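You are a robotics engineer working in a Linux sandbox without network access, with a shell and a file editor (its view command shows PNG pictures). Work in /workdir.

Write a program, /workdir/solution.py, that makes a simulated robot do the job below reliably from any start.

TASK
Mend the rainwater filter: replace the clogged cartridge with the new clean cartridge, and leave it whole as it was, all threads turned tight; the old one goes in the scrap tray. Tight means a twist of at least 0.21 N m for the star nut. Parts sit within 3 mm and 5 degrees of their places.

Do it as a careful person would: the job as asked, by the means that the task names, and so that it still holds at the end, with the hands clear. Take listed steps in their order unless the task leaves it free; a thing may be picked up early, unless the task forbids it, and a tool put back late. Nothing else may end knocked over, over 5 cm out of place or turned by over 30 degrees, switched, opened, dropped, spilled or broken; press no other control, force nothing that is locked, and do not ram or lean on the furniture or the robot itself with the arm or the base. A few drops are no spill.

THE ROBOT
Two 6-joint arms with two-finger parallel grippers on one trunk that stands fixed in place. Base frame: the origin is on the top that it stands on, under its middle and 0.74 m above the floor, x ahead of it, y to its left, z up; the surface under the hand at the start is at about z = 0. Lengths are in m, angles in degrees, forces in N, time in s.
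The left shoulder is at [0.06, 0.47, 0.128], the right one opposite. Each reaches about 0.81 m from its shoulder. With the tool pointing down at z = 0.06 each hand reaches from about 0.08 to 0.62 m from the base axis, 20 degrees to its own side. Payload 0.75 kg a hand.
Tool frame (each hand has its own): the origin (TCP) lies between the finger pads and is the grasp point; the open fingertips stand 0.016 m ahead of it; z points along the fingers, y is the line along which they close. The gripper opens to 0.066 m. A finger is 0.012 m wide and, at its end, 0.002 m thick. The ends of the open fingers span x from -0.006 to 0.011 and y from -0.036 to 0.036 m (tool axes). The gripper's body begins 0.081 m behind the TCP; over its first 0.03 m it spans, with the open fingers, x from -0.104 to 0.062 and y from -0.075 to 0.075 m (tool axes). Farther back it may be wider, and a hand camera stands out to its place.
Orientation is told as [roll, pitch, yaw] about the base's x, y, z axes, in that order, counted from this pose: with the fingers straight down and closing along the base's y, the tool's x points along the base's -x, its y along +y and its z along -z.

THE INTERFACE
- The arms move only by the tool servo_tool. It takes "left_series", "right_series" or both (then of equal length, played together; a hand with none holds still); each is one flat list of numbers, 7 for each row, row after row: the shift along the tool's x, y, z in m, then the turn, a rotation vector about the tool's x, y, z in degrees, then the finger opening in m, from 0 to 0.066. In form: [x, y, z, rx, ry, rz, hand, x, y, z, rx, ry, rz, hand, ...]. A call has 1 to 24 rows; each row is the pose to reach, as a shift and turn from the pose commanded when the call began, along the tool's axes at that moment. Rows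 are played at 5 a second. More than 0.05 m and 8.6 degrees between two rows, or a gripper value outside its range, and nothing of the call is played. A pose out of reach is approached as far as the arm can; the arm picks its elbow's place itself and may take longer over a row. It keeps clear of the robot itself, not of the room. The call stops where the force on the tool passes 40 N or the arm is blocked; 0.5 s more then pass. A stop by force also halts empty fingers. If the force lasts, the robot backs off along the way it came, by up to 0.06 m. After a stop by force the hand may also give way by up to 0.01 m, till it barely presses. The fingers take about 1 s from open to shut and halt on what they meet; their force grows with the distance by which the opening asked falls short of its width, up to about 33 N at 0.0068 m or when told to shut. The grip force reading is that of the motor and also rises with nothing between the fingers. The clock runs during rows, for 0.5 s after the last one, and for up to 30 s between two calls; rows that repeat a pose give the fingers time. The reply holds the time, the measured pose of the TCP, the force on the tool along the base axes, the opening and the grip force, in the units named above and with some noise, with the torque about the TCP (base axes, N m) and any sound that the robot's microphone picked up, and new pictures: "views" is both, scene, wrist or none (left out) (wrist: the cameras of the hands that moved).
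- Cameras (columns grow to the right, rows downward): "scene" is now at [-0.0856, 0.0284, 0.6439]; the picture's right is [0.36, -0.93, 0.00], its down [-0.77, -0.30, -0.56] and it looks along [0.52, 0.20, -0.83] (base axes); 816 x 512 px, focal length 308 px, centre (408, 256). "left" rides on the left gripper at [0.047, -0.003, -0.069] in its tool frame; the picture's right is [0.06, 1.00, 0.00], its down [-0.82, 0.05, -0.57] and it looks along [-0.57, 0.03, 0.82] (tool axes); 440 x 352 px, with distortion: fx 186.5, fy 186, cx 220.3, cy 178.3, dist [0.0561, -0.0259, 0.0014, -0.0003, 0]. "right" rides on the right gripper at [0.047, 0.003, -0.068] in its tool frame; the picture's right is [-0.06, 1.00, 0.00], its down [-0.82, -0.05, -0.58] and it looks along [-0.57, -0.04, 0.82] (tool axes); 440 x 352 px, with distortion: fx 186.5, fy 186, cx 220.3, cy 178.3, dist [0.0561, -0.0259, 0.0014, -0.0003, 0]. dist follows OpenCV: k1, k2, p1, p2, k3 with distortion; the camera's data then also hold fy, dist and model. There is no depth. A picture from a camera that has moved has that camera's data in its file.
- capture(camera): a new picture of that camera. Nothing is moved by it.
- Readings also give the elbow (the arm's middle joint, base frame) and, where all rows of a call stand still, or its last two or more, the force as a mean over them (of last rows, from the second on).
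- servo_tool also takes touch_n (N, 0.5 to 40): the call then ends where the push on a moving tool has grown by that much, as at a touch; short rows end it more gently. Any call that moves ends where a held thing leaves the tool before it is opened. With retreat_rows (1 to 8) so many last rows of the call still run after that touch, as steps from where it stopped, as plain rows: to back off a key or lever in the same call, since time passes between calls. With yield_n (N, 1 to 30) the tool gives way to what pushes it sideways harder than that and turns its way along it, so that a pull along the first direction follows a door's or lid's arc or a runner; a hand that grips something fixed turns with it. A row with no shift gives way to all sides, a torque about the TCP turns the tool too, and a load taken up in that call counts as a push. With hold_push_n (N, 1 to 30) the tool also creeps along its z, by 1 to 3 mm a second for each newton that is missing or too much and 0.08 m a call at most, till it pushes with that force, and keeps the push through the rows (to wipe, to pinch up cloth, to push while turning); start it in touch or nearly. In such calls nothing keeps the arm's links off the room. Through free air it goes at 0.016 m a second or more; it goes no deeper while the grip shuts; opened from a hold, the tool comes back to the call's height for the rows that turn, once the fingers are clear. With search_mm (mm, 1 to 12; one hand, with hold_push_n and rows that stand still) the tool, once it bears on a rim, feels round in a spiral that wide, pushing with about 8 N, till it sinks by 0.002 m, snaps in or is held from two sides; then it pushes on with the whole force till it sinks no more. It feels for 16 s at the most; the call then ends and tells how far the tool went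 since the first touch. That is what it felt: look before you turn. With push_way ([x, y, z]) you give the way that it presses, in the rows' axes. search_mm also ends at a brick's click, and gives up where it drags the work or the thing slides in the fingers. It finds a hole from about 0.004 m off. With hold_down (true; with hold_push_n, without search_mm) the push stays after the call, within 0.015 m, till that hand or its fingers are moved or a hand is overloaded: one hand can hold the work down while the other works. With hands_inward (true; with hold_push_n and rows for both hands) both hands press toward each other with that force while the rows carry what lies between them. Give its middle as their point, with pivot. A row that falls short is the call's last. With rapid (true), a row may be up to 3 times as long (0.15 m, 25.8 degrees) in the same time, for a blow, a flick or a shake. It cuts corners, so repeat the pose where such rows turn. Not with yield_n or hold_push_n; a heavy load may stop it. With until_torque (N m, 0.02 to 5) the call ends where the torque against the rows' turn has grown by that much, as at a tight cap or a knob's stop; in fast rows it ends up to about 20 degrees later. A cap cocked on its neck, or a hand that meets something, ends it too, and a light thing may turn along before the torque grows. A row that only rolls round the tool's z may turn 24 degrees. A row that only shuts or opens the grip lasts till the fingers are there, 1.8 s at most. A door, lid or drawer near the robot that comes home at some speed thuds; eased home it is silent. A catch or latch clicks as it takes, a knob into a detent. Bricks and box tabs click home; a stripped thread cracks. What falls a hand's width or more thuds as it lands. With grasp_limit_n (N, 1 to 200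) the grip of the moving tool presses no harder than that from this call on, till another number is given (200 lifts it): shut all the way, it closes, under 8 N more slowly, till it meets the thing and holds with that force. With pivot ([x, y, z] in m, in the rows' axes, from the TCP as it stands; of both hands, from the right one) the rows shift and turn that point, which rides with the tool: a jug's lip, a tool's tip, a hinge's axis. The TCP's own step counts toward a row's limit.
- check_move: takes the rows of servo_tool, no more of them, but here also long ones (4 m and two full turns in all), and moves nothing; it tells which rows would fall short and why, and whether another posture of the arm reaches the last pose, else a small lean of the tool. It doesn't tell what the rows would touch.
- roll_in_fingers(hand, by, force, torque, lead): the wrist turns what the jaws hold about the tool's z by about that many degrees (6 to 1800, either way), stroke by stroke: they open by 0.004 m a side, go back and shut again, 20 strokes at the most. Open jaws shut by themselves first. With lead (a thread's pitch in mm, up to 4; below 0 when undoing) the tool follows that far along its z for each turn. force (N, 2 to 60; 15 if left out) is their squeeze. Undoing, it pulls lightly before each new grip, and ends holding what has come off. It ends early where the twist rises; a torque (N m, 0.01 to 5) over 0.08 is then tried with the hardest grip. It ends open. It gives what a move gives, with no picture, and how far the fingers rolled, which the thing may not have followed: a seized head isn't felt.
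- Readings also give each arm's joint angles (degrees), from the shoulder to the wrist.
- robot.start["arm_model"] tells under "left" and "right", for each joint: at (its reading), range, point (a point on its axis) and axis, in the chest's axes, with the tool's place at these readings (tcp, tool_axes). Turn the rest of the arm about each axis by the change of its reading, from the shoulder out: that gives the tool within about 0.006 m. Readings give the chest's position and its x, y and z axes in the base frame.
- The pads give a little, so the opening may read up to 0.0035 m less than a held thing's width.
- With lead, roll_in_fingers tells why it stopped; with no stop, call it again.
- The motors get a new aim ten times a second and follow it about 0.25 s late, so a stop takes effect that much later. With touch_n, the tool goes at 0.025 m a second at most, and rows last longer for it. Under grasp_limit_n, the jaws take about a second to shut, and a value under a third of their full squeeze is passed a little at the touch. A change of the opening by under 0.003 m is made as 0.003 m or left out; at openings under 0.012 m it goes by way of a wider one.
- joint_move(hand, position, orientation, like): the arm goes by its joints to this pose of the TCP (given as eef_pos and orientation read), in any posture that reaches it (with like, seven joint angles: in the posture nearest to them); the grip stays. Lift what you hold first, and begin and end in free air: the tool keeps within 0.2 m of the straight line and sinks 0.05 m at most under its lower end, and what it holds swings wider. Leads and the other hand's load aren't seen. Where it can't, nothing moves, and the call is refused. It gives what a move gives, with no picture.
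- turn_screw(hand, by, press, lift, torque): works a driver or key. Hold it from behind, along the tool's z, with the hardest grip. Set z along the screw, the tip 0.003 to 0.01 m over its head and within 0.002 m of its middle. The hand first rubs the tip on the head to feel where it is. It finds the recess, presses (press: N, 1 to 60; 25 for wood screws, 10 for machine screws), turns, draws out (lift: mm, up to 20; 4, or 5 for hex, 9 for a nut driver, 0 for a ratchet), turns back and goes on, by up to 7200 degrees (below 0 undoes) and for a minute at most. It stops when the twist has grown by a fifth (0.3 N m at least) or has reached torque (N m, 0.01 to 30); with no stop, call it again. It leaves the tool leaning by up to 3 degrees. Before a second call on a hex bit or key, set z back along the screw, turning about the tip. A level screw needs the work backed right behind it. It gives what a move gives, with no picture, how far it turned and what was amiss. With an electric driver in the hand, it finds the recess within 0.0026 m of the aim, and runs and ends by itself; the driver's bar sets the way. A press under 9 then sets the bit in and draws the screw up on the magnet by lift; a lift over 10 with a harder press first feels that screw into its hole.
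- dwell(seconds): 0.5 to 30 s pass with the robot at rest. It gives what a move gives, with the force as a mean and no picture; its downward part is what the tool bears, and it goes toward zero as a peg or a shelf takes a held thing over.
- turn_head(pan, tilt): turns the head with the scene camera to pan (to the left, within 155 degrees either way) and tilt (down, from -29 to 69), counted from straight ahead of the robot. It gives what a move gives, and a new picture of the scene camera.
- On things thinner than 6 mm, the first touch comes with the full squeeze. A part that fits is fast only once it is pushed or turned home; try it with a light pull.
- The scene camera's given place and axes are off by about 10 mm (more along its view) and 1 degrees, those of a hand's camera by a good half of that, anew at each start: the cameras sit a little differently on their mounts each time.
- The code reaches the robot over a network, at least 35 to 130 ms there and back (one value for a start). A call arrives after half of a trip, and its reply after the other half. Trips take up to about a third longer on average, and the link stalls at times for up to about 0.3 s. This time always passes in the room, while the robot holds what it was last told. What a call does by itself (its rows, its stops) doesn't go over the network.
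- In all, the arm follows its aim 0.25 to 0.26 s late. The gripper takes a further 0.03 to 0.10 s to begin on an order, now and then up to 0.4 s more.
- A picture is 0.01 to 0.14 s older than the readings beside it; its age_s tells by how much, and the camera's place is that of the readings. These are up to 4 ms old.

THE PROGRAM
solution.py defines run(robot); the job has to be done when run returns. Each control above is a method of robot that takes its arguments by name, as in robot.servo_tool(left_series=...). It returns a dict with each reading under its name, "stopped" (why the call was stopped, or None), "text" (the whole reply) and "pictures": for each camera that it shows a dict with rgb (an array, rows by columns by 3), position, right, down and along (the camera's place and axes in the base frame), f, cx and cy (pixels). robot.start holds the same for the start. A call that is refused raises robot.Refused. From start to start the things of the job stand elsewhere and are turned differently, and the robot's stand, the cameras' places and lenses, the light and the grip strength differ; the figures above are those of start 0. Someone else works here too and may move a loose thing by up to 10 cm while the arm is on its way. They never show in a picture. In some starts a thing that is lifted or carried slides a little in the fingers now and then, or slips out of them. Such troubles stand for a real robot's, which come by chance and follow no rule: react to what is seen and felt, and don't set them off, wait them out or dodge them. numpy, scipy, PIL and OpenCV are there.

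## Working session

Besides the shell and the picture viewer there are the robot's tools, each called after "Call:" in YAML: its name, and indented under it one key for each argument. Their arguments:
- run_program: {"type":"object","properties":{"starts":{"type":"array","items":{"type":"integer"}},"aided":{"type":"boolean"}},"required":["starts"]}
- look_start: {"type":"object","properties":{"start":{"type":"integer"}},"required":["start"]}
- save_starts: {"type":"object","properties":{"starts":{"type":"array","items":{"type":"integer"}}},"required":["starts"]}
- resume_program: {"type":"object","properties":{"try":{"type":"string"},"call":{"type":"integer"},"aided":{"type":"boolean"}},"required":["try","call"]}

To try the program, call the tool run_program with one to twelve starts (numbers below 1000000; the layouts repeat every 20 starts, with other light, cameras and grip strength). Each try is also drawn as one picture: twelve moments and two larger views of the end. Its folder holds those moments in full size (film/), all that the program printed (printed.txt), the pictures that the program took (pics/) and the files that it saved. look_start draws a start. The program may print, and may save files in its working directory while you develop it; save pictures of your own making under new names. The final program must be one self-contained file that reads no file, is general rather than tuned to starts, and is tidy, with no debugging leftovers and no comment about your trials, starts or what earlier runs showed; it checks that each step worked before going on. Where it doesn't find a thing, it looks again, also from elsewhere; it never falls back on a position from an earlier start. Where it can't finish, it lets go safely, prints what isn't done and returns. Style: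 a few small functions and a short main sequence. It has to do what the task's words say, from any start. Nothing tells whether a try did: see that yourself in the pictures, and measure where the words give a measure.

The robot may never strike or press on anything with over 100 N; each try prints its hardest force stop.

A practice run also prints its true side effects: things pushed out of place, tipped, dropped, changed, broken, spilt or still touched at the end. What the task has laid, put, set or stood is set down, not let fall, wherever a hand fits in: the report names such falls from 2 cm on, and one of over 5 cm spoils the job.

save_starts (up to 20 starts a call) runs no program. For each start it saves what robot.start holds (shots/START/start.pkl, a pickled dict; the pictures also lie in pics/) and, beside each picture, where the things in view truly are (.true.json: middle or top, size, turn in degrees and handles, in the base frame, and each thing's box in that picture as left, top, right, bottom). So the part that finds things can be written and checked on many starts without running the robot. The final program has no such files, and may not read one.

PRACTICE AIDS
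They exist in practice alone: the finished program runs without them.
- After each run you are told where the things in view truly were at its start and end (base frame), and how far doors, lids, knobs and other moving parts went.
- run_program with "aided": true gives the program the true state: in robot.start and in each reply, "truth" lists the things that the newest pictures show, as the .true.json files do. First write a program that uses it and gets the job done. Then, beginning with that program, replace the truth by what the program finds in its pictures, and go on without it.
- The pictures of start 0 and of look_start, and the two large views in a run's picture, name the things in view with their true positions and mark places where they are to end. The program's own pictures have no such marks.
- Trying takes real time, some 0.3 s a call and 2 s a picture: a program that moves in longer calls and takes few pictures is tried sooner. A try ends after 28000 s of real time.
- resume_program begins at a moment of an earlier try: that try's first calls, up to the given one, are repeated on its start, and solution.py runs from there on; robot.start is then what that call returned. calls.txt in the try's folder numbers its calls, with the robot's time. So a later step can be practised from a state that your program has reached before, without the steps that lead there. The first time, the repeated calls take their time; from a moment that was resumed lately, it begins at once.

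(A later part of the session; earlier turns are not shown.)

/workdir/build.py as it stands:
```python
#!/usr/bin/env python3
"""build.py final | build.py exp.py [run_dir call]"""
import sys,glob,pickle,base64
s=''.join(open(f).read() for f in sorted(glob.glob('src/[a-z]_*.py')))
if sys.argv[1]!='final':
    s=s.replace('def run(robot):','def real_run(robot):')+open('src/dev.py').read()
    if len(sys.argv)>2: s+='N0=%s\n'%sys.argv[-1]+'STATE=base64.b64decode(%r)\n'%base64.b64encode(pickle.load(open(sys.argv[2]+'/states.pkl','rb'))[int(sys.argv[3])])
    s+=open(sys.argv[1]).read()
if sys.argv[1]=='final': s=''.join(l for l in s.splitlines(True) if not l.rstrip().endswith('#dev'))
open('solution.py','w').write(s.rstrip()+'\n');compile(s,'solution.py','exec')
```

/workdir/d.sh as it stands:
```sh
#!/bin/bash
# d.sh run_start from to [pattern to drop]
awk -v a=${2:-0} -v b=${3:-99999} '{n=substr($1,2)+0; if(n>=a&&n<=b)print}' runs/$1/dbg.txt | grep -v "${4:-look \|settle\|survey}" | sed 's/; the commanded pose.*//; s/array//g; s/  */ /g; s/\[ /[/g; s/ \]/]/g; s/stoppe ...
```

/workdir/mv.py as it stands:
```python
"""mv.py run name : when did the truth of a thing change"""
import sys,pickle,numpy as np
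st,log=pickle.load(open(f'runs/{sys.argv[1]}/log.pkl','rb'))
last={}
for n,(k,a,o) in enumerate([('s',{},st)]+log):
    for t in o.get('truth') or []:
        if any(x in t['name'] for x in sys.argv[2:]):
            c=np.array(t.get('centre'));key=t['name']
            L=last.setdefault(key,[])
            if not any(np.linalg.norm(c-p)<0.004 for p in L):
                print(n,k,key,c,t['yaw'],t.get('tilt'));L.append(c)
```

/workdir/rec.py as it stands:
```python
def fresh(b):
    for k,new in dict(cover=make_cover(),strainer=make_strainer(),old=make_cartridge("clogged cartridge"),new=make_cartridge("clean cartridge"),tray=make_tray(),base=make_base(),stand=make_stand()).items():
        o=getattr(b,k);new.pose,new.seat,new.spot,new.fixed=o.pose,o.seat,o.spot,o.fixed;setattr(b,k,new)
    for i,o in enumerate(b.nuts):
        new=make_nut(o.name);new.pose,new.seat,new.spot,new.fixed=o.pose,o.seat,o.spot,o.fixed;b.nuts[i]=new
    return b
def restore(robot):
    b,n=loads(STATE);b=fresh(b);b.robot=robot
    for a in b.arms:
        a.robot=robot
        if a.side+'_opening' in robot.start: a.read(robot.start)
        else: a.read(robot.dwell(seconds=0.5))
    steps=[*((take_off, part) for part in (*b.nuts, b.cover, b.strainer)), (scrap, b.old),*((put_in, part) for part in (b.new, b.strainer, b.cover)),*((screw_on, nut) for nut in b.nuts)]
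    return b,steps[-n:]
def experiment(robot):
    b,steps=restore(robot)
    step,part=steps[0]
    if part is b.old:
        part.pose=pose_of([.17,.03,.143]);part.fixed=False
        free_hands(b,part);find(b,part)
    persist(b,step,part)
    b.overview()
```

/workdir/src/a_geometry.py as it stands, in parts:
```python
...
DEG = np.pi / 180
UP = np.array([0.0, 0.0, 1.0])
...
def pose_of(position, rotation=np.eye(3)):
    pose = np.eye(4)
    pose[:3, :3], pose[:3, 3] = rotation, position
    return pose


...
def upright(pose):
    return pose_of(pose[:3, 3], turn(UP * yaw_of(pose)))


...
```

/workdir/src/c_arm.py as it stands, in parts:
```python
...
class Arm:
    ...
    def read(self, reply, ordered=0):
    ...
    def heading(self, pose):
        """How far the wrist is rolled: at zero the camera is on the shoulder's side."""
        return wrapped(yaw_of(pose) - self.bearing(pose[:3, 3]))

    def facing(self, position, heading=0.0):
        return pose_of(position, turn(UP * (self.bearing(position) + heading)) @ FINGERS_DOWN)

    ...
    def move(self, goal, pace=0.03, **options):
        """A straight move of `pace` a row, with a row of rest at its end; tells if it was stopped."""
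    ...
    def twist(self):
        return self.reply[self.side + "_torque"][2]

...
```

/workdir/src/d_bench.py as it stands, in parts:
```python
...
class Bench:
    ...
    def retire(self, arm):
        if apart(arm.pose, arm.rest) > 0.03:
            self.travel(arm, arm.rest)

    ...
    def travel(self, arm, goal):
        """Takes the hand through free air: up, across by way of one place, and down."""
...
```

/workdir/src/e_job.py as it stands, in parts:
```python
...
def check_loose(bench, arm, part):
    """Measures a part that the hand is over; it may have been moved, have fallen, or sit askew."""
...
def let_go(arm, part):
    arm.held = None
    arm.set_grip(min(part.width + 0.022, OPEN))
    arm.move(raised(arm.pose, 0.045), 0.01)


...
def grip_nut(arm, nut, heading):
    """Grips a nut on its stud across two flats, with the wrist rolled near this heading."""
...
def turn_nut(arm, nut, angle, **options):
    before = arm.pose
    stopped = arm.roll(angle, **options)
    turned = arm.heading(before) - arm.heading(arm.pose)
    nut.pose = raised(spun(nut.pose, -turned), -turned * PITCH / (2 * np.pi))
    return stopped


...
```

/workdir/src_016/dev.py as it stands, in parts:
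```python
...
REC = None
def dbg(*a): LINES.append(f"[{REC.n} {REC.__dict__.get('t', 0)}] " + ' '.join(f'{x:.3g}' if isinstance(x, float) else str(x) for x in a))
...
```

View /workdir/runs/020_start8/film.png

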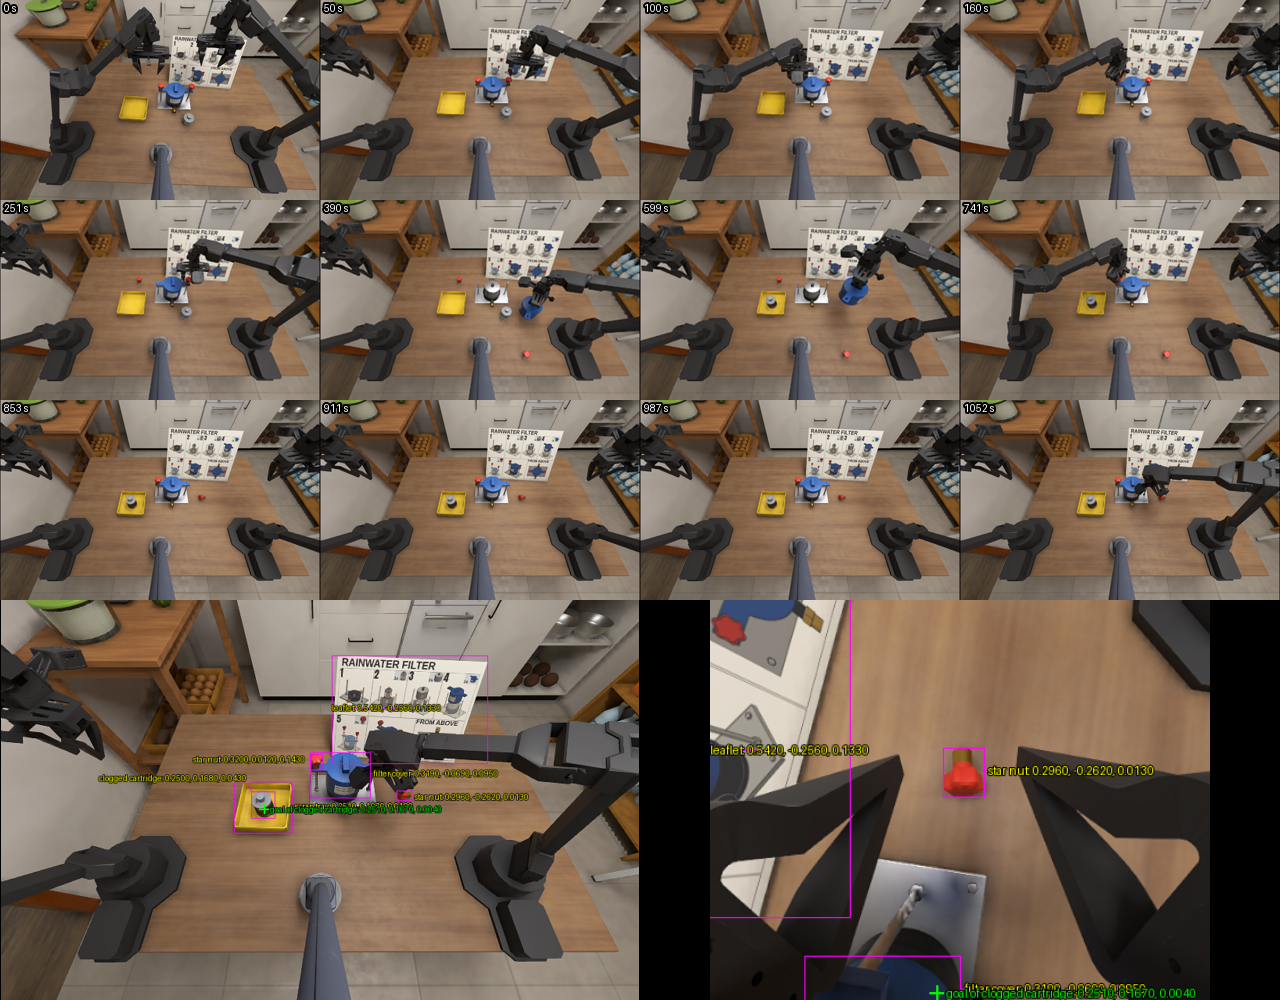

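```bash
cd /workdir && ./d.sh 019_start6 548 592 'look \|survey\|merit\|seek \(cl\|st\|co\)' | cut -c1-170 | head -50; cat rd.py | head -20; python mv.py 019_start6 "star nut" cover | tail -50 | cut -c1-90
```

```text
[548 968.7] hold right nut (([0.74, 0.15, -2.49, 0. , 0.01, 3.4]), ([165.98, -161.18, 182.29]), np.float64(0.196316213062055)) [([0.17, 0.012, 0.142], -41.0, 0), ([0.171,
[550 970.5] hold right nut (([-0.08, -0.02, -0.13, 0.02, -0.07, -0.39]), ([165.15, -159.96, 173.35]), np.float64(0.1040344525822992)) [([0.17, 0.012, 0.142], -41.0, 0), (
[550 970.5] settle [-1.1 -0.87 -0.35 -0.03 -0.1 0.34]
[551 972.6] settle [1.3 0.15 1.02 0.05 -0.19 0.14]
[552 974.3] settle [-0.37 0.79 -1.79 -0.31 0.15 -0.06]
[553 976.1] settle [-0.63 -1.3 0.77 0.16 0.22 -0.04]
[554 977.9] settle [0.3 -0.6 0.37 -0.03 -0.01 -0.04]
[555 977.9] >  ['row 6 (right hand): touch
[555 979.6] lower -1.27 [0.1, -1.6, -3.8]
[556 979.6] hold right nut (([-0.09, 0.07, -0.17, -0.03, 0.19, -0.84]), ([164.6 , -160.96, 161.87]), np.float64(0.20422835543051202)) [([0.17, 0.012, 0.142], -41.0, 0), (
[558 983.1] >  ['row 2 (right hand): touch
[558 984.3] tug 0.0079 [1.7, 4.4, 7.0] True
[559 984.3] >  ['row 5 (right hand): touch
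[559 985.9] tug 0.0079 [0.6, 0.9, 3.1] True
[561 990.0] settle [-1.08 -1.56 0.3 -0.64 0.03 0.56]
[562 991.8] settle [-0.8 1.29 5.77 0.9 -0.18 -0.52]
[563 993.5] settle [-0.12 -1.44 -0.3 0.09 -0.06 0.37]
[567 1002.4] settle [1.57 -0.11 1.93 0.21 -0.28 0.25]
[568 1004.1] settle [1.66 1.48 1.46 -0.13 -0.08 -0.66]
[569 1005.9] settle [-0.7 0.45 -0.24 -0.02 -0.13 0.15]
[573 1014.3] settle [1.2 0.08 0.82 0.02 -0.35 0.19]
[574 1016.1] settle [0.44 -0.43 -0.4 0.22 0.19 -0.41]
[578 1024.9] settle [1.18 -0.61 1.19 0.1 -0.22 0.5]
[579 1026.7] settle [0.4 -1.42 1.26 -0.37 0.05 -0.71]
[580 1028.4] settle [0.86 1.37 -0.64 0.18 -0.11 0.31]
[581 1030.3] settle [0.44 0.57 -0.32 0.11 0.26 -0.4]
[585 1039.5] settle [0.99 -0.21 1.83 0.29 -0.24 0.02]
[587 1040.5] >  ['row 4 (right hand): the torque grew by the amount asked
[588 1043.3] twist 0.08 0.05 57.8
[589 1044.5] twist 0.24 0.05 50.6
[590 1045.7] twist 0.14 0.05 41.7
[591 1046.8] twist 0.16 0.05 34.2
[592 1048.0] twist 0.11 0.05 25.6
"""rd.py run side from to : readings per call"""
import sys,pickle,numpy as np
st,log=pickle.load(open(f'runs/{sys.argv[1]}/log.pkl','rb'));h=sys.argv[2];N=int(open(f'runs/{sys.argv[1]}/dbg.txt').read(12)[1:].split()[0])
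for n,(k,a,o) in enumerate(log,1):
    if int(sys.argv[3])<=n<=int(sys.argv[4]) and k=='servo_tool':
        s=np.reshape(a.get(h+'_series',[0]*7),(-1,7));r=lambda x,m=1,d=0:np.round(np.array(x)*m,d).tolist()
        print(n,len(s),r(s[-1,:3],1000),r(s[-1,5]),'|',r(o[h+'_eef_pos'],1000,1),'F',r(o[h+'_ft_force']),'T',o[h+'_torque'][2],'op',round(o[h+'_opening']*1000,1),round(o[h+'_finger_force']),'el',round(o[h+'_joint angles'][3]),(o['stopped'] or '')[:22])
0 s filter cover [ 0.169 -0.069  0.096] -90.0 1
0 s star nut [0.17  0.012 0.142] -41.0 0
0 s star nut [ 0.215 -0.328  0.013] 97.0 73
31 servo_tool star nut [ 0.215 -0.328  0.032] 97.0 74
33 servo_tool star nut [ 0.214 -0.331  0.28 ] 97.0 73
34 servo_tool star nut [ 0.084 -0.204  0.275] 166.0 21
35 servo_tool star nut [ 0.029 -0.15   0.041] -172.0 1
37 servo_tool star nut [ 0.026 -0.151  0.027] 180.0 1
39 servo_tool star nut [ 0.026 -0.151  0.019] 180.0 1
60 servo_tool star nut [ 0.054 -0.174  0.177] 175.0 0
61 servo_tool star nut [ 0.171 -0.152  0.171] 164.0 0
63 servo_tool star nut [ 0.17  -0.151  0.162] 160.0 1
69 servo_tool star nut [ 0.17  -0.152  0.151] 160.0 0
90 servo_tool star nut [ 0.17  -0.152  0.147] -77.0 0
```

View /workdir/runs/019_start6/film.png

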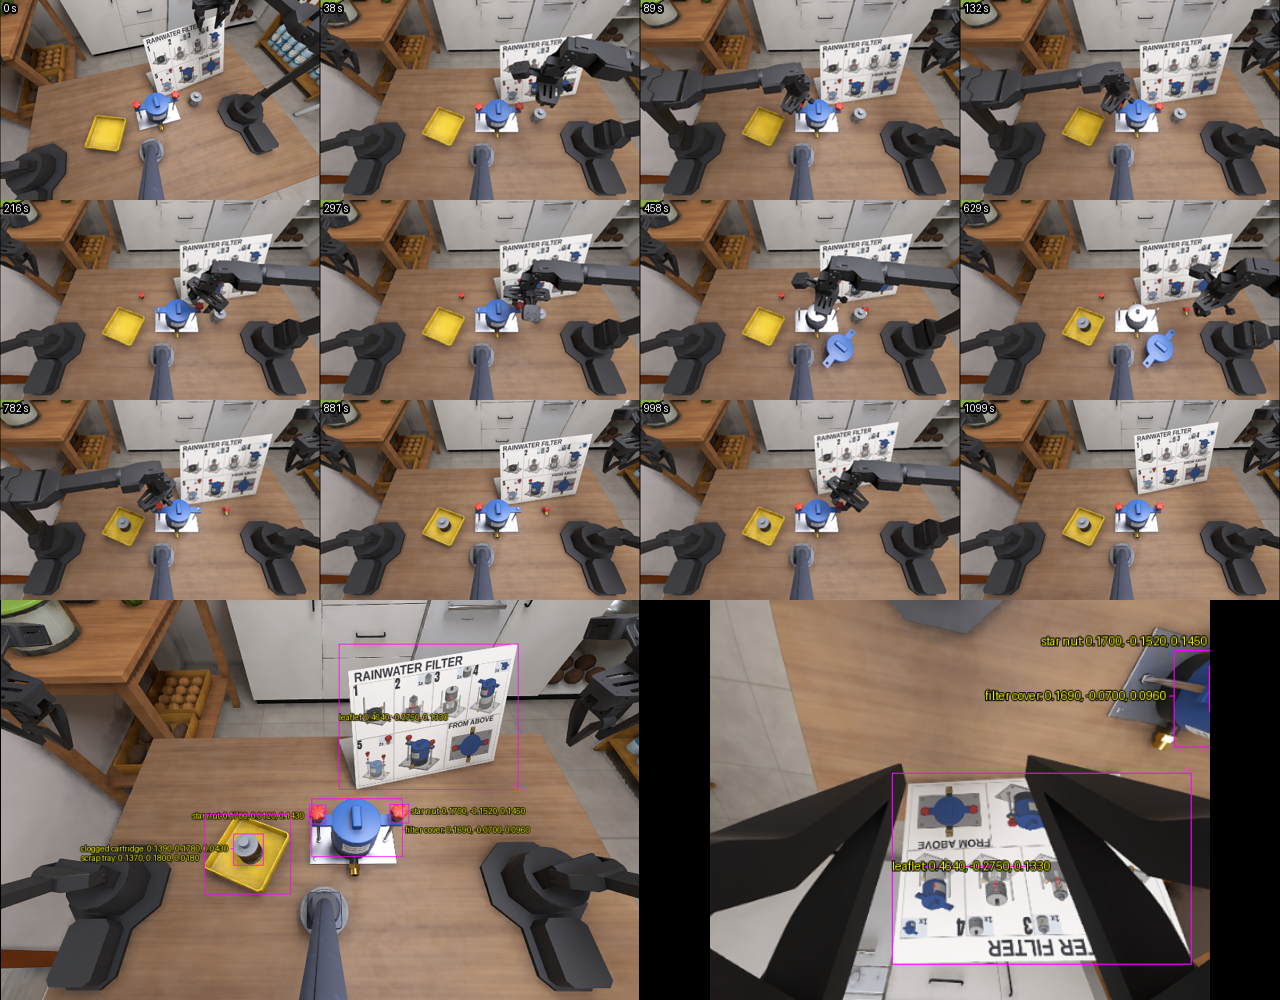

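```bash
cd /workdir && cat > tw.py <<'EOF'
"""tw.py run : twist readings and true state of cover and nuts at each checkpoint of the last two steps"""
import sys,re,glob,pickle
for d in sorted(glob.glob(f'runs/{sys.argv[1]}_start*'),key=lambda s:int(s.split('start')[1])):
    st,log=pickle.load(open(d+'/log.pkl','rb'));L=open(d+'/dbg.txt').read().split('\n');out=[];cur=''
    N0=int(L[0][1:].split()[0]) if len(sys.argv)>2 else 0
    for l in L:
        m=re.match(r'\[(\d+) [\d.]+\] twist (\S+) (\S+)',l)
        if m: cur+=f' {float(m[2])*100:.0f}';n=int(m[1]);idle=m[3]
        elif cur and 'standing' in l:
            n=int(l[1:].split()[0])-N0
            T=next(o['truth'] for k,a,o in log[n:]+log[::-1] if o.get('truth') and k=='turn_head')
            out.append(f'{cur} (idle {idle}) '+' '.join(f"{t['name'].split()[-1]} {t['centre'][2]*1000:.0f}/{t.get('tilt')}/{t['yaw']:.0f}" for t in T if ('cover' in t['name'] or 'nut' in t['name']) and t['centre'][2]>.09));cur=''
    print(d[5:],*out,sep='\n   ')
EOF
python tw.py 016; python tw.py 015 | grep -v '^0'
```

```text
016_start2
    29 36 44 (idle 0.04) cover 96/1/-90 nut 143/0/73
    15 15 17 19 22 18 23 21 21 24 27 21 32 33 34 36 36 38 43 (idle 0.055) cover 95/0/-91 nut 143/0/73 nut 143/0/-149
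016_start3
    26 36 47 (idle 0.03) cover 95/0/-90 nut 143/0/75
    15 16 16 15 18 19 22 21 27 27 29 31 32 40 38 46 (idle 0.055) cover 95/0/-90 nut 143/0/75 nut 143/0/158
016_start4
016_start6
    16 28 37 41 (idle 0.04) cover 96/1/-90 nut 142/0/-41
016_start7
    21 36 62 (idle 0.03) cover 95/0/-90 nut 143/0/117
    34 40 53 (idle 0.05) cover 95/0/-90 nut 143/0/117 nut 143/0/109
016_start8
    41 (idle 0.04) cover 95/0/-90 nut 143/0/125
016_start10
    23 32 45 (idle 0.03) cover 95/0/-90 nut 143/0/79
    14 16 16 23 16 20 23 24 27 33 34 41 37 41 41 41 51 (idle 0.055) cover 95/0/-91 nut 143/0/79 nut 143/0/160
016_start11
    29 36 46 (idle 0.04) cover 96/1/-90 nut 143/0/67
    15 13 13 11 15 17 15 18 17 16 21 21 22 23 19 28 28 31 31 33 40 (idle 0.04) cover 95/0/-90 nut 143/0/68 nut 143/0/-77
016_start12
    29 48 (idle 0.04) cover 95/0/-90 nut 143/0/100
    21 24 20 26 27 24 32 32 40 38 33 45 (idle 0.045) cover 95/0/-91 nut 143/0/100 nut 143/0/-136
016_start13
    31 45 (idle 0.04) cover 95/0/-90 nut 143/0/95
    16 16 22 22 24 26 24 27 29 35 38 35 42 44 (idle 0.06) cover 95/0/-90 nut 143/0/95 nut 143/0/164
016_start14
    32 47 (idle 0.06) cover 95/0/-90 nut 143/0/92
    18 19 16 19 21 25 29 30 36 32 42 44 (idle 0.06) cover 95/0/-90 nut 143/0/92 nut 143/0/139
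016_start19
    35 38 53 (idle 0.05) cover 95/0/-89 nut 143/0/85
    14 20 18 22 19 26 27 32 30 34 33 37 35 48 (idle 0.04) cover 95/0/-90 nut 143/0/85 nut 143/0/103
    40 51 (idle 0.05) cover 95/0/-90 nut 143/0/136
    33 45 (idle 0.02) cover 95/0/-90 nut 143/0/136 nut 143/0/129
    44 (idle 0.06) cover 95/0/-90 nut 143/0/122
    29 38 50 (idle 0.02) cover 95/0/-90 nut 143/0/122 nut 143/0/81
    28 38 43 (idle 0.06) cover 96/1/-90 nut 143/0/2
    18 11 14 17 10 17 25 9 10 15 8 21 25 14 14 14 19 14 9 12 15 14 12 17 19 8 18 20 21 18 13 14 22 21 22 22 18 22 24 29 31 27 27 32 30 32 33 33 32 37 37 43 (idle 0.065) cover 95/0/-90 nut 143/0/3 nut 144/0/61
    16 30 37 39 47 (idle 0.04) cover 96/1/-90 nut 143/0/-22
    63 (idle 0.06) cover 95/0/-90 nut 143/0/163
    56 (idle 0.04) cover 95/0/-90 nut 143/0/-5
    33 56 (idle 0.06) cover 95/0/-90 nut 143/0/120
    23 33 50 (idle 0.03) cover 95/0/-90 nut 143/0/120 nut 143/0/-33
```

```bash
cd /workdir
cat > tw2.py <<'EOF'
"""total true turning of each nut while being screwed on"""
import sys,re,glob,pickle,numpy as np
for d in sorted(glob.glob(f'runs/{sys.argv[1]}_start*'),key=lambda s:int(s.split('start')[1])):
    st,log=pickle.load(open(d+'/log.pkl','rb'));L=open(d+'/dbg.txt').read().split('\n')
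    F=[t for t in st['truth'] if t['name']=='filter cover'][0]['centre'];out=[]
    for side,y in(('left',.082),('right',-.082)):
        seq=[]
        for n,(k,a,o) in enumerate(log,1):
            T=[t for t in o.get('truth') or [] if 'nut' in t['name'] and np.hypot(t['centre'][0]-F[0],t['centre'][1]-F[1]-y)<.004 and t['centre'][2]<.1535]
            if T and k=='servo_tool' and side+'_series' in a:
                seq.append((n,T[0]['yaw'],T[0]['centre'][2],a[side+'_series'][-2],o[side+'_opening'],o[side+'_torque'][2]))
        gaps=[i for i in range(1,len(seq)) if seq[i][0]-seq[i-1][0]>100]
        if not gaps: continue
        for name,s in(('off',seq[:gaps[0]]),('on',seq[gaps[-1]:])):
            tot=0;zs=[]
            for p,q in zip(s,s[1:]):
                dy=-(q[1]-p[1]);want=q[3] if q[4]<.033 and abs(q[3])>100 else 0
                dy=(dy-want/2+180)%360-180+want/2;tot+=dy
                if q[2]!=p[2]:zs.append(f'{tot:.0f}:{q[2]*1000:.0f}')
            if name=='on':out.append(f'{side[0]} {s[0][2]*1000:.0f} total {tot:.0f} '+' '.join(zs[-4:]))
    print(d[5:],*out,sep=' | ')
EOF
python tw2.py 016; python tw2.py 015
```

```text
016_start2 | l 151 total 2238 1198:146 1676:145 1914:144 2153:143 | r 151 total 2103 1197:146 1675:145 1914:144 2027:143
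016_start3 | l 151 total 2217 1195:146 1674:145 1913:144 2152:143 | r 151 total 2165 1198:146 1677:145 1914:144 2049:143
016_start4
016_start6 | l 151 total 2335 1674:145 1914:144 2151:143 2320:142
016_start7 | l 153 total 2195 1196:146 1673:145 1911:144 2150:143 | r 151 total 2190 1197:146 1676:145 1915:144 2153:143
016_start8 | l 151 total 2186 1194:146 1672:145 1910:144 2150:143
016_start10 | l 151 total 2581 1556:146 2032:145 2271:144 2511:143 | r 151 total 2156 1196:146 1674:145 1912:144 2025:143
016_start11 | l 151 total 2248 1195:146 1673:145 1911:144 2151:143 | r 151 total 2031 1198:146 1676:145 1865:144 2031:143
016_start12 | l 151 total 2214 1194:146 1672:145 1911:144 2151:143 | r 151 total 2152 1196:146 1675:145 1914:144 2061:143
016_start13 | l 151 total 2210 1196:146 1673:145 1913:144 2152:143 | r 151 total 2157 1196:146 1672:145 1911:144 2055:143
016_start14 | l 151 total 2207 1196:146 1674:145 1912:144 2152:143 | r 151 total 2178 1195:146 1674:145 1913:144 2087:143
016_start19 | l 151 total 2210 1197:146 1676:145 1915:144 2154:143 | r 151 total 2161 1196:146 1674:145 1914:144 2058:143
015_start0 | l 151 total 2536 1559:146 2037:145 2276:144 2516:143 | r 151 total 2186 1195:146 1674:145 1913:144 2150:143
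015_start1 | l 151 total 2538 1557:146 2035:145 2275:144 2514:143 | r 153 total 2174 1197:146 1676:145 1915:144 2153:143
015_start2
015_start3
015_start4
015_start5 | l 151 total 2293 1194:146 1670:145 1908:144 2147:143 | r 153 total 1904 956:147 1196:146 1490:145 1738:144
015_start6 | l 151 total 2299 1316:146 1793:145 2030:144 2267:143 | r 151 total 240 239:150
015_start7
015_start8
015_start9 | l 151 total 2175 1195:146 1674:145 1913:144 2152:143 | r 153 total 2173 1197:146 1675:145 1914:144 2152:143
015_start14
015_start19
```

```bash
cd /workdir
python - <<'EOF'
import pickle
for r in ('016_start11','016_start6'):
    print(sorted(pickle.load(open(f'/workdir/runs/{r}/states.pkl','rb'))))
EOF
tail -2 runs/016_start11/calls.txt
sed -n '1,/^def experiment/p' rec.py | head -n -1 > reclib.py
cat reclib.py - > x1.py <<'EOF'
def nut_truth(b,nut):
    F=[t for t in REC.truth if 'nut' in t['name']];c=[t for t in REC.truth if 'cover' in t['name']]
    t=min(F,key=lambda t:abs(t['centre'][1]-nut.seat[1,3]));return t['yaw'],t['centre'][2]*1000,c and (c[0]['centre'][2]*1000,c[0].get('tilt'))
def get_on(b,nut,heading=0):
    arm=b.arms[b.nuts.index(nut)];nut.pose=nut.seat;nut.fixed=False;arm.grip=nut.width+.018
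    b.travel(arm,arm.facing(nut.pose[:3,3]+UP*.04,heading));check_loose(b,arm,nut)
    nut.pose=pose_of([*nut.seat[:2,3],max(nut.pose[2,3],nut.seat[2,3])],upright(nut.pose)[:3,:3])
    arm.move(arm.facing(nut.pose[:3,3]+UP*.006,arm.heading(arm.pose)),.008,touch_n=15);grip_nut(arm,nut,heading);return arm
def steps_of(b,arm,nut,deg,n,stop=9):
    out=[]
    for i in range(n):
        turn_nut(arm,nut,deg*DEG);out.append(f'{arm.twist()*100:.0f}@{nut_truth(b,nut)[0]:.0f}')
        if abs(arm.twist())>stop:break
    dbg('STEPS',nut.name,deg,*out,nut_truth(b,nut),arm.opening)
def experiment(robot):
    b,steps=restore(robot)
    for nut in b.nuts[::-1]:
        arm=get_on(b,nut);dbg('STEPS gripped',arm.twist(),nut_truth(b,nut))
        steps_of(b,arm,nut,2,14,.4);steps_of(b,arm,nut,-2,24);steps_of(b,arm,nut,-8,8);steps_of(b,arm,nut,6,30,.42)
        let_go(arm,nut);b.retire(arm)
EOF
```

```text
[40, 116, 197, 220, 244, 270, 297, 325, 353, 430]
[38, 114, 189, 248, 272, 297, 325, 356, 398, 486]
523 912.1 s servo_tool
524 913.2 s turn_head
```

```bash
cd /workdir && ./build.py x1.py runs/016_start11 40
```

```text
(no output)
```

Call:
resume_program:
  try: "016_start11"
  call: 40
  aided: true

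```text
start 11: the program ran to its end; ended at 246 s after 147 calls; force stops 0; side effects: none; picture: runs/021_start11/film.png
truly, at the start (base frame, m): clean cartridge middle [0.282, -0.194, 0.039], turned 179.0 degrees; filter cover middle [0.27, 0.08, 0.095], turned -90.0 degrees; star nut middle [0.27, 0.162, 0.143], turned -90.0 degrees; star nut middle [0.27, -0.002, 0.143], turned -90.0 degrees; scrap top [0.349, 0.353, 0.004], turned -101.0 degrees; leaflet middle [0.513, -0.12, 0.133], turned -90.0 degrees; scrap tray middle [0.349, 0.353, 0.018], turned -101.0 degrees
truly, at the end (base frame, m): clean cartridge middle [0.282, -0.194, 0.039], turned 179.0 degrees; filter cover middle [0.27, 0.08, 0.095], turned -90.0 degrees; star nut middle [0.27, 0.162, 0.143], turned -102.0 degrees; star nut middle [0.27, -0.002, 0.143], turned -109.0 degrees; scrap top [0.349, 0.353, 0.004], turned -101.0 degrees; scrap tray middle [0.349, 0.353, 0.018], turned -101.0 degrees
```

```bash
cd /workdir && grep STEPS runs/021_start11/dbg.txt; ./build.py x1.py runs/016_start11 430 524
```

```text
[48 73.3] STEPS gripped 0.04 (-90.0, 143.0, (95.0, 0))
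[57 84.0] STEPS right nut 2 15@-91 21@-93 20@-95 21@-97 26@-98 32@-100 32@-102 40@-104 41@-105 (-105.0, 143.0, (95.0, 0)) 0.0286
[81 112.3] STEPS right nut -2 9@-105 -13@-105 -30@-104 -26@-102 -27@-100 -25@-98 -17@-96 -18@-94 -19@-92 -15@-90 -12@-87 -9@-85 -3@-83 -5@-81 -4@-79 -5@-77 -3@-75 -7@-73 -4@-71 -6@-69 -6@-67 -3@-65 -7@-64 -6@-62 (-62.0, 143.0, (95.0, 0)) 0.0283
[89 121.7] STEPS right nut -8 -2@-54 -5@-46 -10@-38 -6@-30 -4@-22 -1@-14 1@-6 -1@2 (2.0, 143.0, (95.0, 0)) 0.0283
[108 144.1] STEPS right nut 6 1@-3 -1@-9 3@-15 2@-21 3@-27 8@-33 7@-40 4@-46 2@-52 7@-58 5@-64 6@-70 4@-76 8@-82 15@-87 20@-93 25@-98 38@-103 49@-109 (-109.0, 143.0, (95.0, 0)) 0.0281
[122 167.1] STEPS gripped -0.03 (-90.0, 143.0, (95.0, 0))
[132 178.8] STEPS left nut 2 20@-90 25@-92 22@-94 27@-96 29@-98 31@-100 29@-102 34@-104 38@-105 45@-107 (-107.0, 143.0, (95.0, 0)) 0.0294
[156 207.1] STEPS left nut -2 11@-107 -12@-107 -32@-106 -27@-104 -26@-101 -21@-99 -27@-98 -22@-96 -18@-93 -10@-91 -26@-89 -26@-88 -22@-85 -19@-83 -19@-81 -12@-79 -17@-77 -15@-75 -12@-73 -10@-71 -7@-69 -6@-66 -7@-64 -13@-63 (-63.0, 143.0, (95.0, 0)) 0.0294
[164 216.6] STEPS left nut -8 -11@-55 -3@-46 -10@-38 -7@-30 -8@-22 -7@-14 -9@-6 2@2 (2.0, 143.0, (95.0, 0)) 0.0294
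[182 237.8] STEPS left nut 6 10@-3 5@-9 6@-15 5@-21 6@-27 6@-33 3@-39 9@-45 7@-51 9@-57 8@-63 6@-69 21@-75 17@-80 25@-86 33@-92 42@-97 52@-102 (-102.0, 143.0, (95.0, 0)) 0.0294
```

Call:
resume_program:
  try: "016_start11"
  call: 524
  aided: true

```text
start 11: the program ran to its end; ended at 1074 s after 126 calls; force stops 0; side effects: none; picture: runs/022_start11/film.png
truly, at the start (base frame, m): clean cartridge middle [0.282, -0.194, 0.039], turned 179.0 degrees; filter cover middle [0.27, 0.08, 0.095], turned -90.0 degrees; star nut middle [0.27, 0.162, 0.143], turned -90.0 degrees; star nut middle [0.27, -0.002, 0.143], turned -90.0 degrees; scrap top [0.349, 0.353, 0.004], turned -101.0 degrees; leaflet middle [0.513, -0.12, 0.133], turned -90.0 degrees; scrap tray middle [0.349, 0.353, 0.018], turned -101.0 degrees
truly, at the end (base frame, m): filter cover middle [0.269, 0.081, 0.095], turned -90.0 degrees; star nut middle [0.27, 0.162, 0.143], turned 86.0 degrees; star nut middle [0.27, -0.002, 0.143], turned -111.0 degrees; clogged cartridge middle [0.358, 0.351, 0.043], turned -56.0 degrees; scrap top [0.349, 0.353, 0.004], turned -101.0 degrees; scrap tray middle [0.349, 0.353, 0.018], turned -101.0 degrees
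```

```bash
cd /workdir && grep STEPS runs/022_start11/dbg.txt
```

```text
[532 926.7] STEPS gripped -0.03 (-77.0, 143.0, (95.0, 0))
[546 943.2] STEPS right nut 2 24@-78 32@-79 31@-81 31@-83 36@-85 34@-87 37@-89 37@-91 35@-93 36@-95 37@-97 32@-99 37@-101 38@-103 (-103.0, 143.0, (95.0, 0)) 0.0294
[570 971.8] STEPS right nut -2 9@-103 -18@-103 -28@-101 -25@-99 -29@-97 -25@-95 -29@-93 -25@-91 -23@-89 -21@-87 -28@-85 -23@-83 -26@-81 -28@-79 -23@-77 -25@-75 -24@-73 -23@-71 -18@-69 -26@-67 -19@-65 -22@-63 -26@-61 -21@-59 (-59.0, 144.0, (95.0, 0)) 0.0294
[578 981.2] STEPS right nut -8 -22@-51 -21@-43 -20@-35 -16@-27 -19@-19 -13@-11 -13@-3 -11@5 (5.0, 144.0, (95.0, 0)) 0.0294
[598 1004.8] STEPS right nut 6 16@1 17@-5 17@-10 17@-17 15@-22 20@-28 22@-34 25@-40 26@-46 25@-52 32@-58 29@-64 32@-70 29@-75 39@-82 33@-88 37@-93 34@-99 35@-105 45@-111 (-111.0, 143.0, (95.0, 0)) 0.0294
[610 1025.0] STEPS gripped -0.05 (68.0, 143.0, (95.0, 0))
[612 1027.3] STEPS left nut 2 26@68 54@68 (68.0, 143.0, (95.0, 0)) 0.0294
[636 1055.6] STEPS left nut -2 22@68 -7@68 -31@68 -59@68 -68@69 -71@70 -77@70 -71@71 -67@72 -63@72 -59@73 -57@74 -53@74 -54@75 -61@75 -64@76 -69@76 -72@77 -80@78 -82@79 -76@79 -63@80 -66@81 -59@81 (81.0, 143.0, (95.0, 0)) 0.0294
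[644 1065.0] STEPS left nut -8 -67@82 -67@83 -59@83 -76@84 -60@85 -71@85 -65@86 -54@87 (87.0, 143.0, (95.0, 0)) 0.0294
[646 1067.4] STEPS left nut 6 30@87 80@86 (86.0, 143.0, (95.0, 0)) 0.0294
```

```bash
cd /workdir
python - <<'EOF'
import pickle,glob,numpy as np
out=[]
for d in sorted(glob.glob('/workdir/runs/01[3-6]_start*')):
    st,log=pickle.load(open(d+'/log.pkl','rb'))
    f=[[o[h+'_finger_force'] for k,a,o in log if k=='servo_tool' and h+'_series' in a and a[h+'_series'][-1]==0 and .026<o[h+'_opening']<.032] for h in('left','right')]
    out.append(d[-11:].split('/')[-1]+' '+'/'.join(f'{np.median(x):.0f}' if x else '-' for x in f))
print('; '.join(out))
EOF
```

```text
013_start0 -/-; 013_start1 -/-; 013_start2 -/-; 013_start3 -/-; 013_start4 -/-; 013_start5 -/-; 013_start6 -/-; 013_start7 -/-; 013_start8 -/-; 013_start9 -/-; 014_start10 -/-; 014_start11 -/-; 014_start12 -/-; 014_start13 -/-; 014_start14 -/-; 014_start15 -/-; 014_start16 -/-; 014_start17 -/-; 014_start18 -/-; 014_start19 -/-; 015_start0 33/33; 015_start1 33/33; 015_start14 33/-; 015_start19 33/33; 015_start2 33/33; 015_start3 33/33; 015_start4 33/-; 015_start5 33/33; 015_start6 33/33; 015_start7 33/-; 015_start8 33/-; 015_start9 33/33; 016_start10 33/33; 016_start11 33/33; 016_start12 33/33; 016_start13 33/33; 016_start14 33/33; 016_start19 33/33; 016_start2 33/33; 016_start3 33/33; 016_start4 33/33; 016_start6 33/33; 016_start7 33/33; 016_start8 33/33
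```

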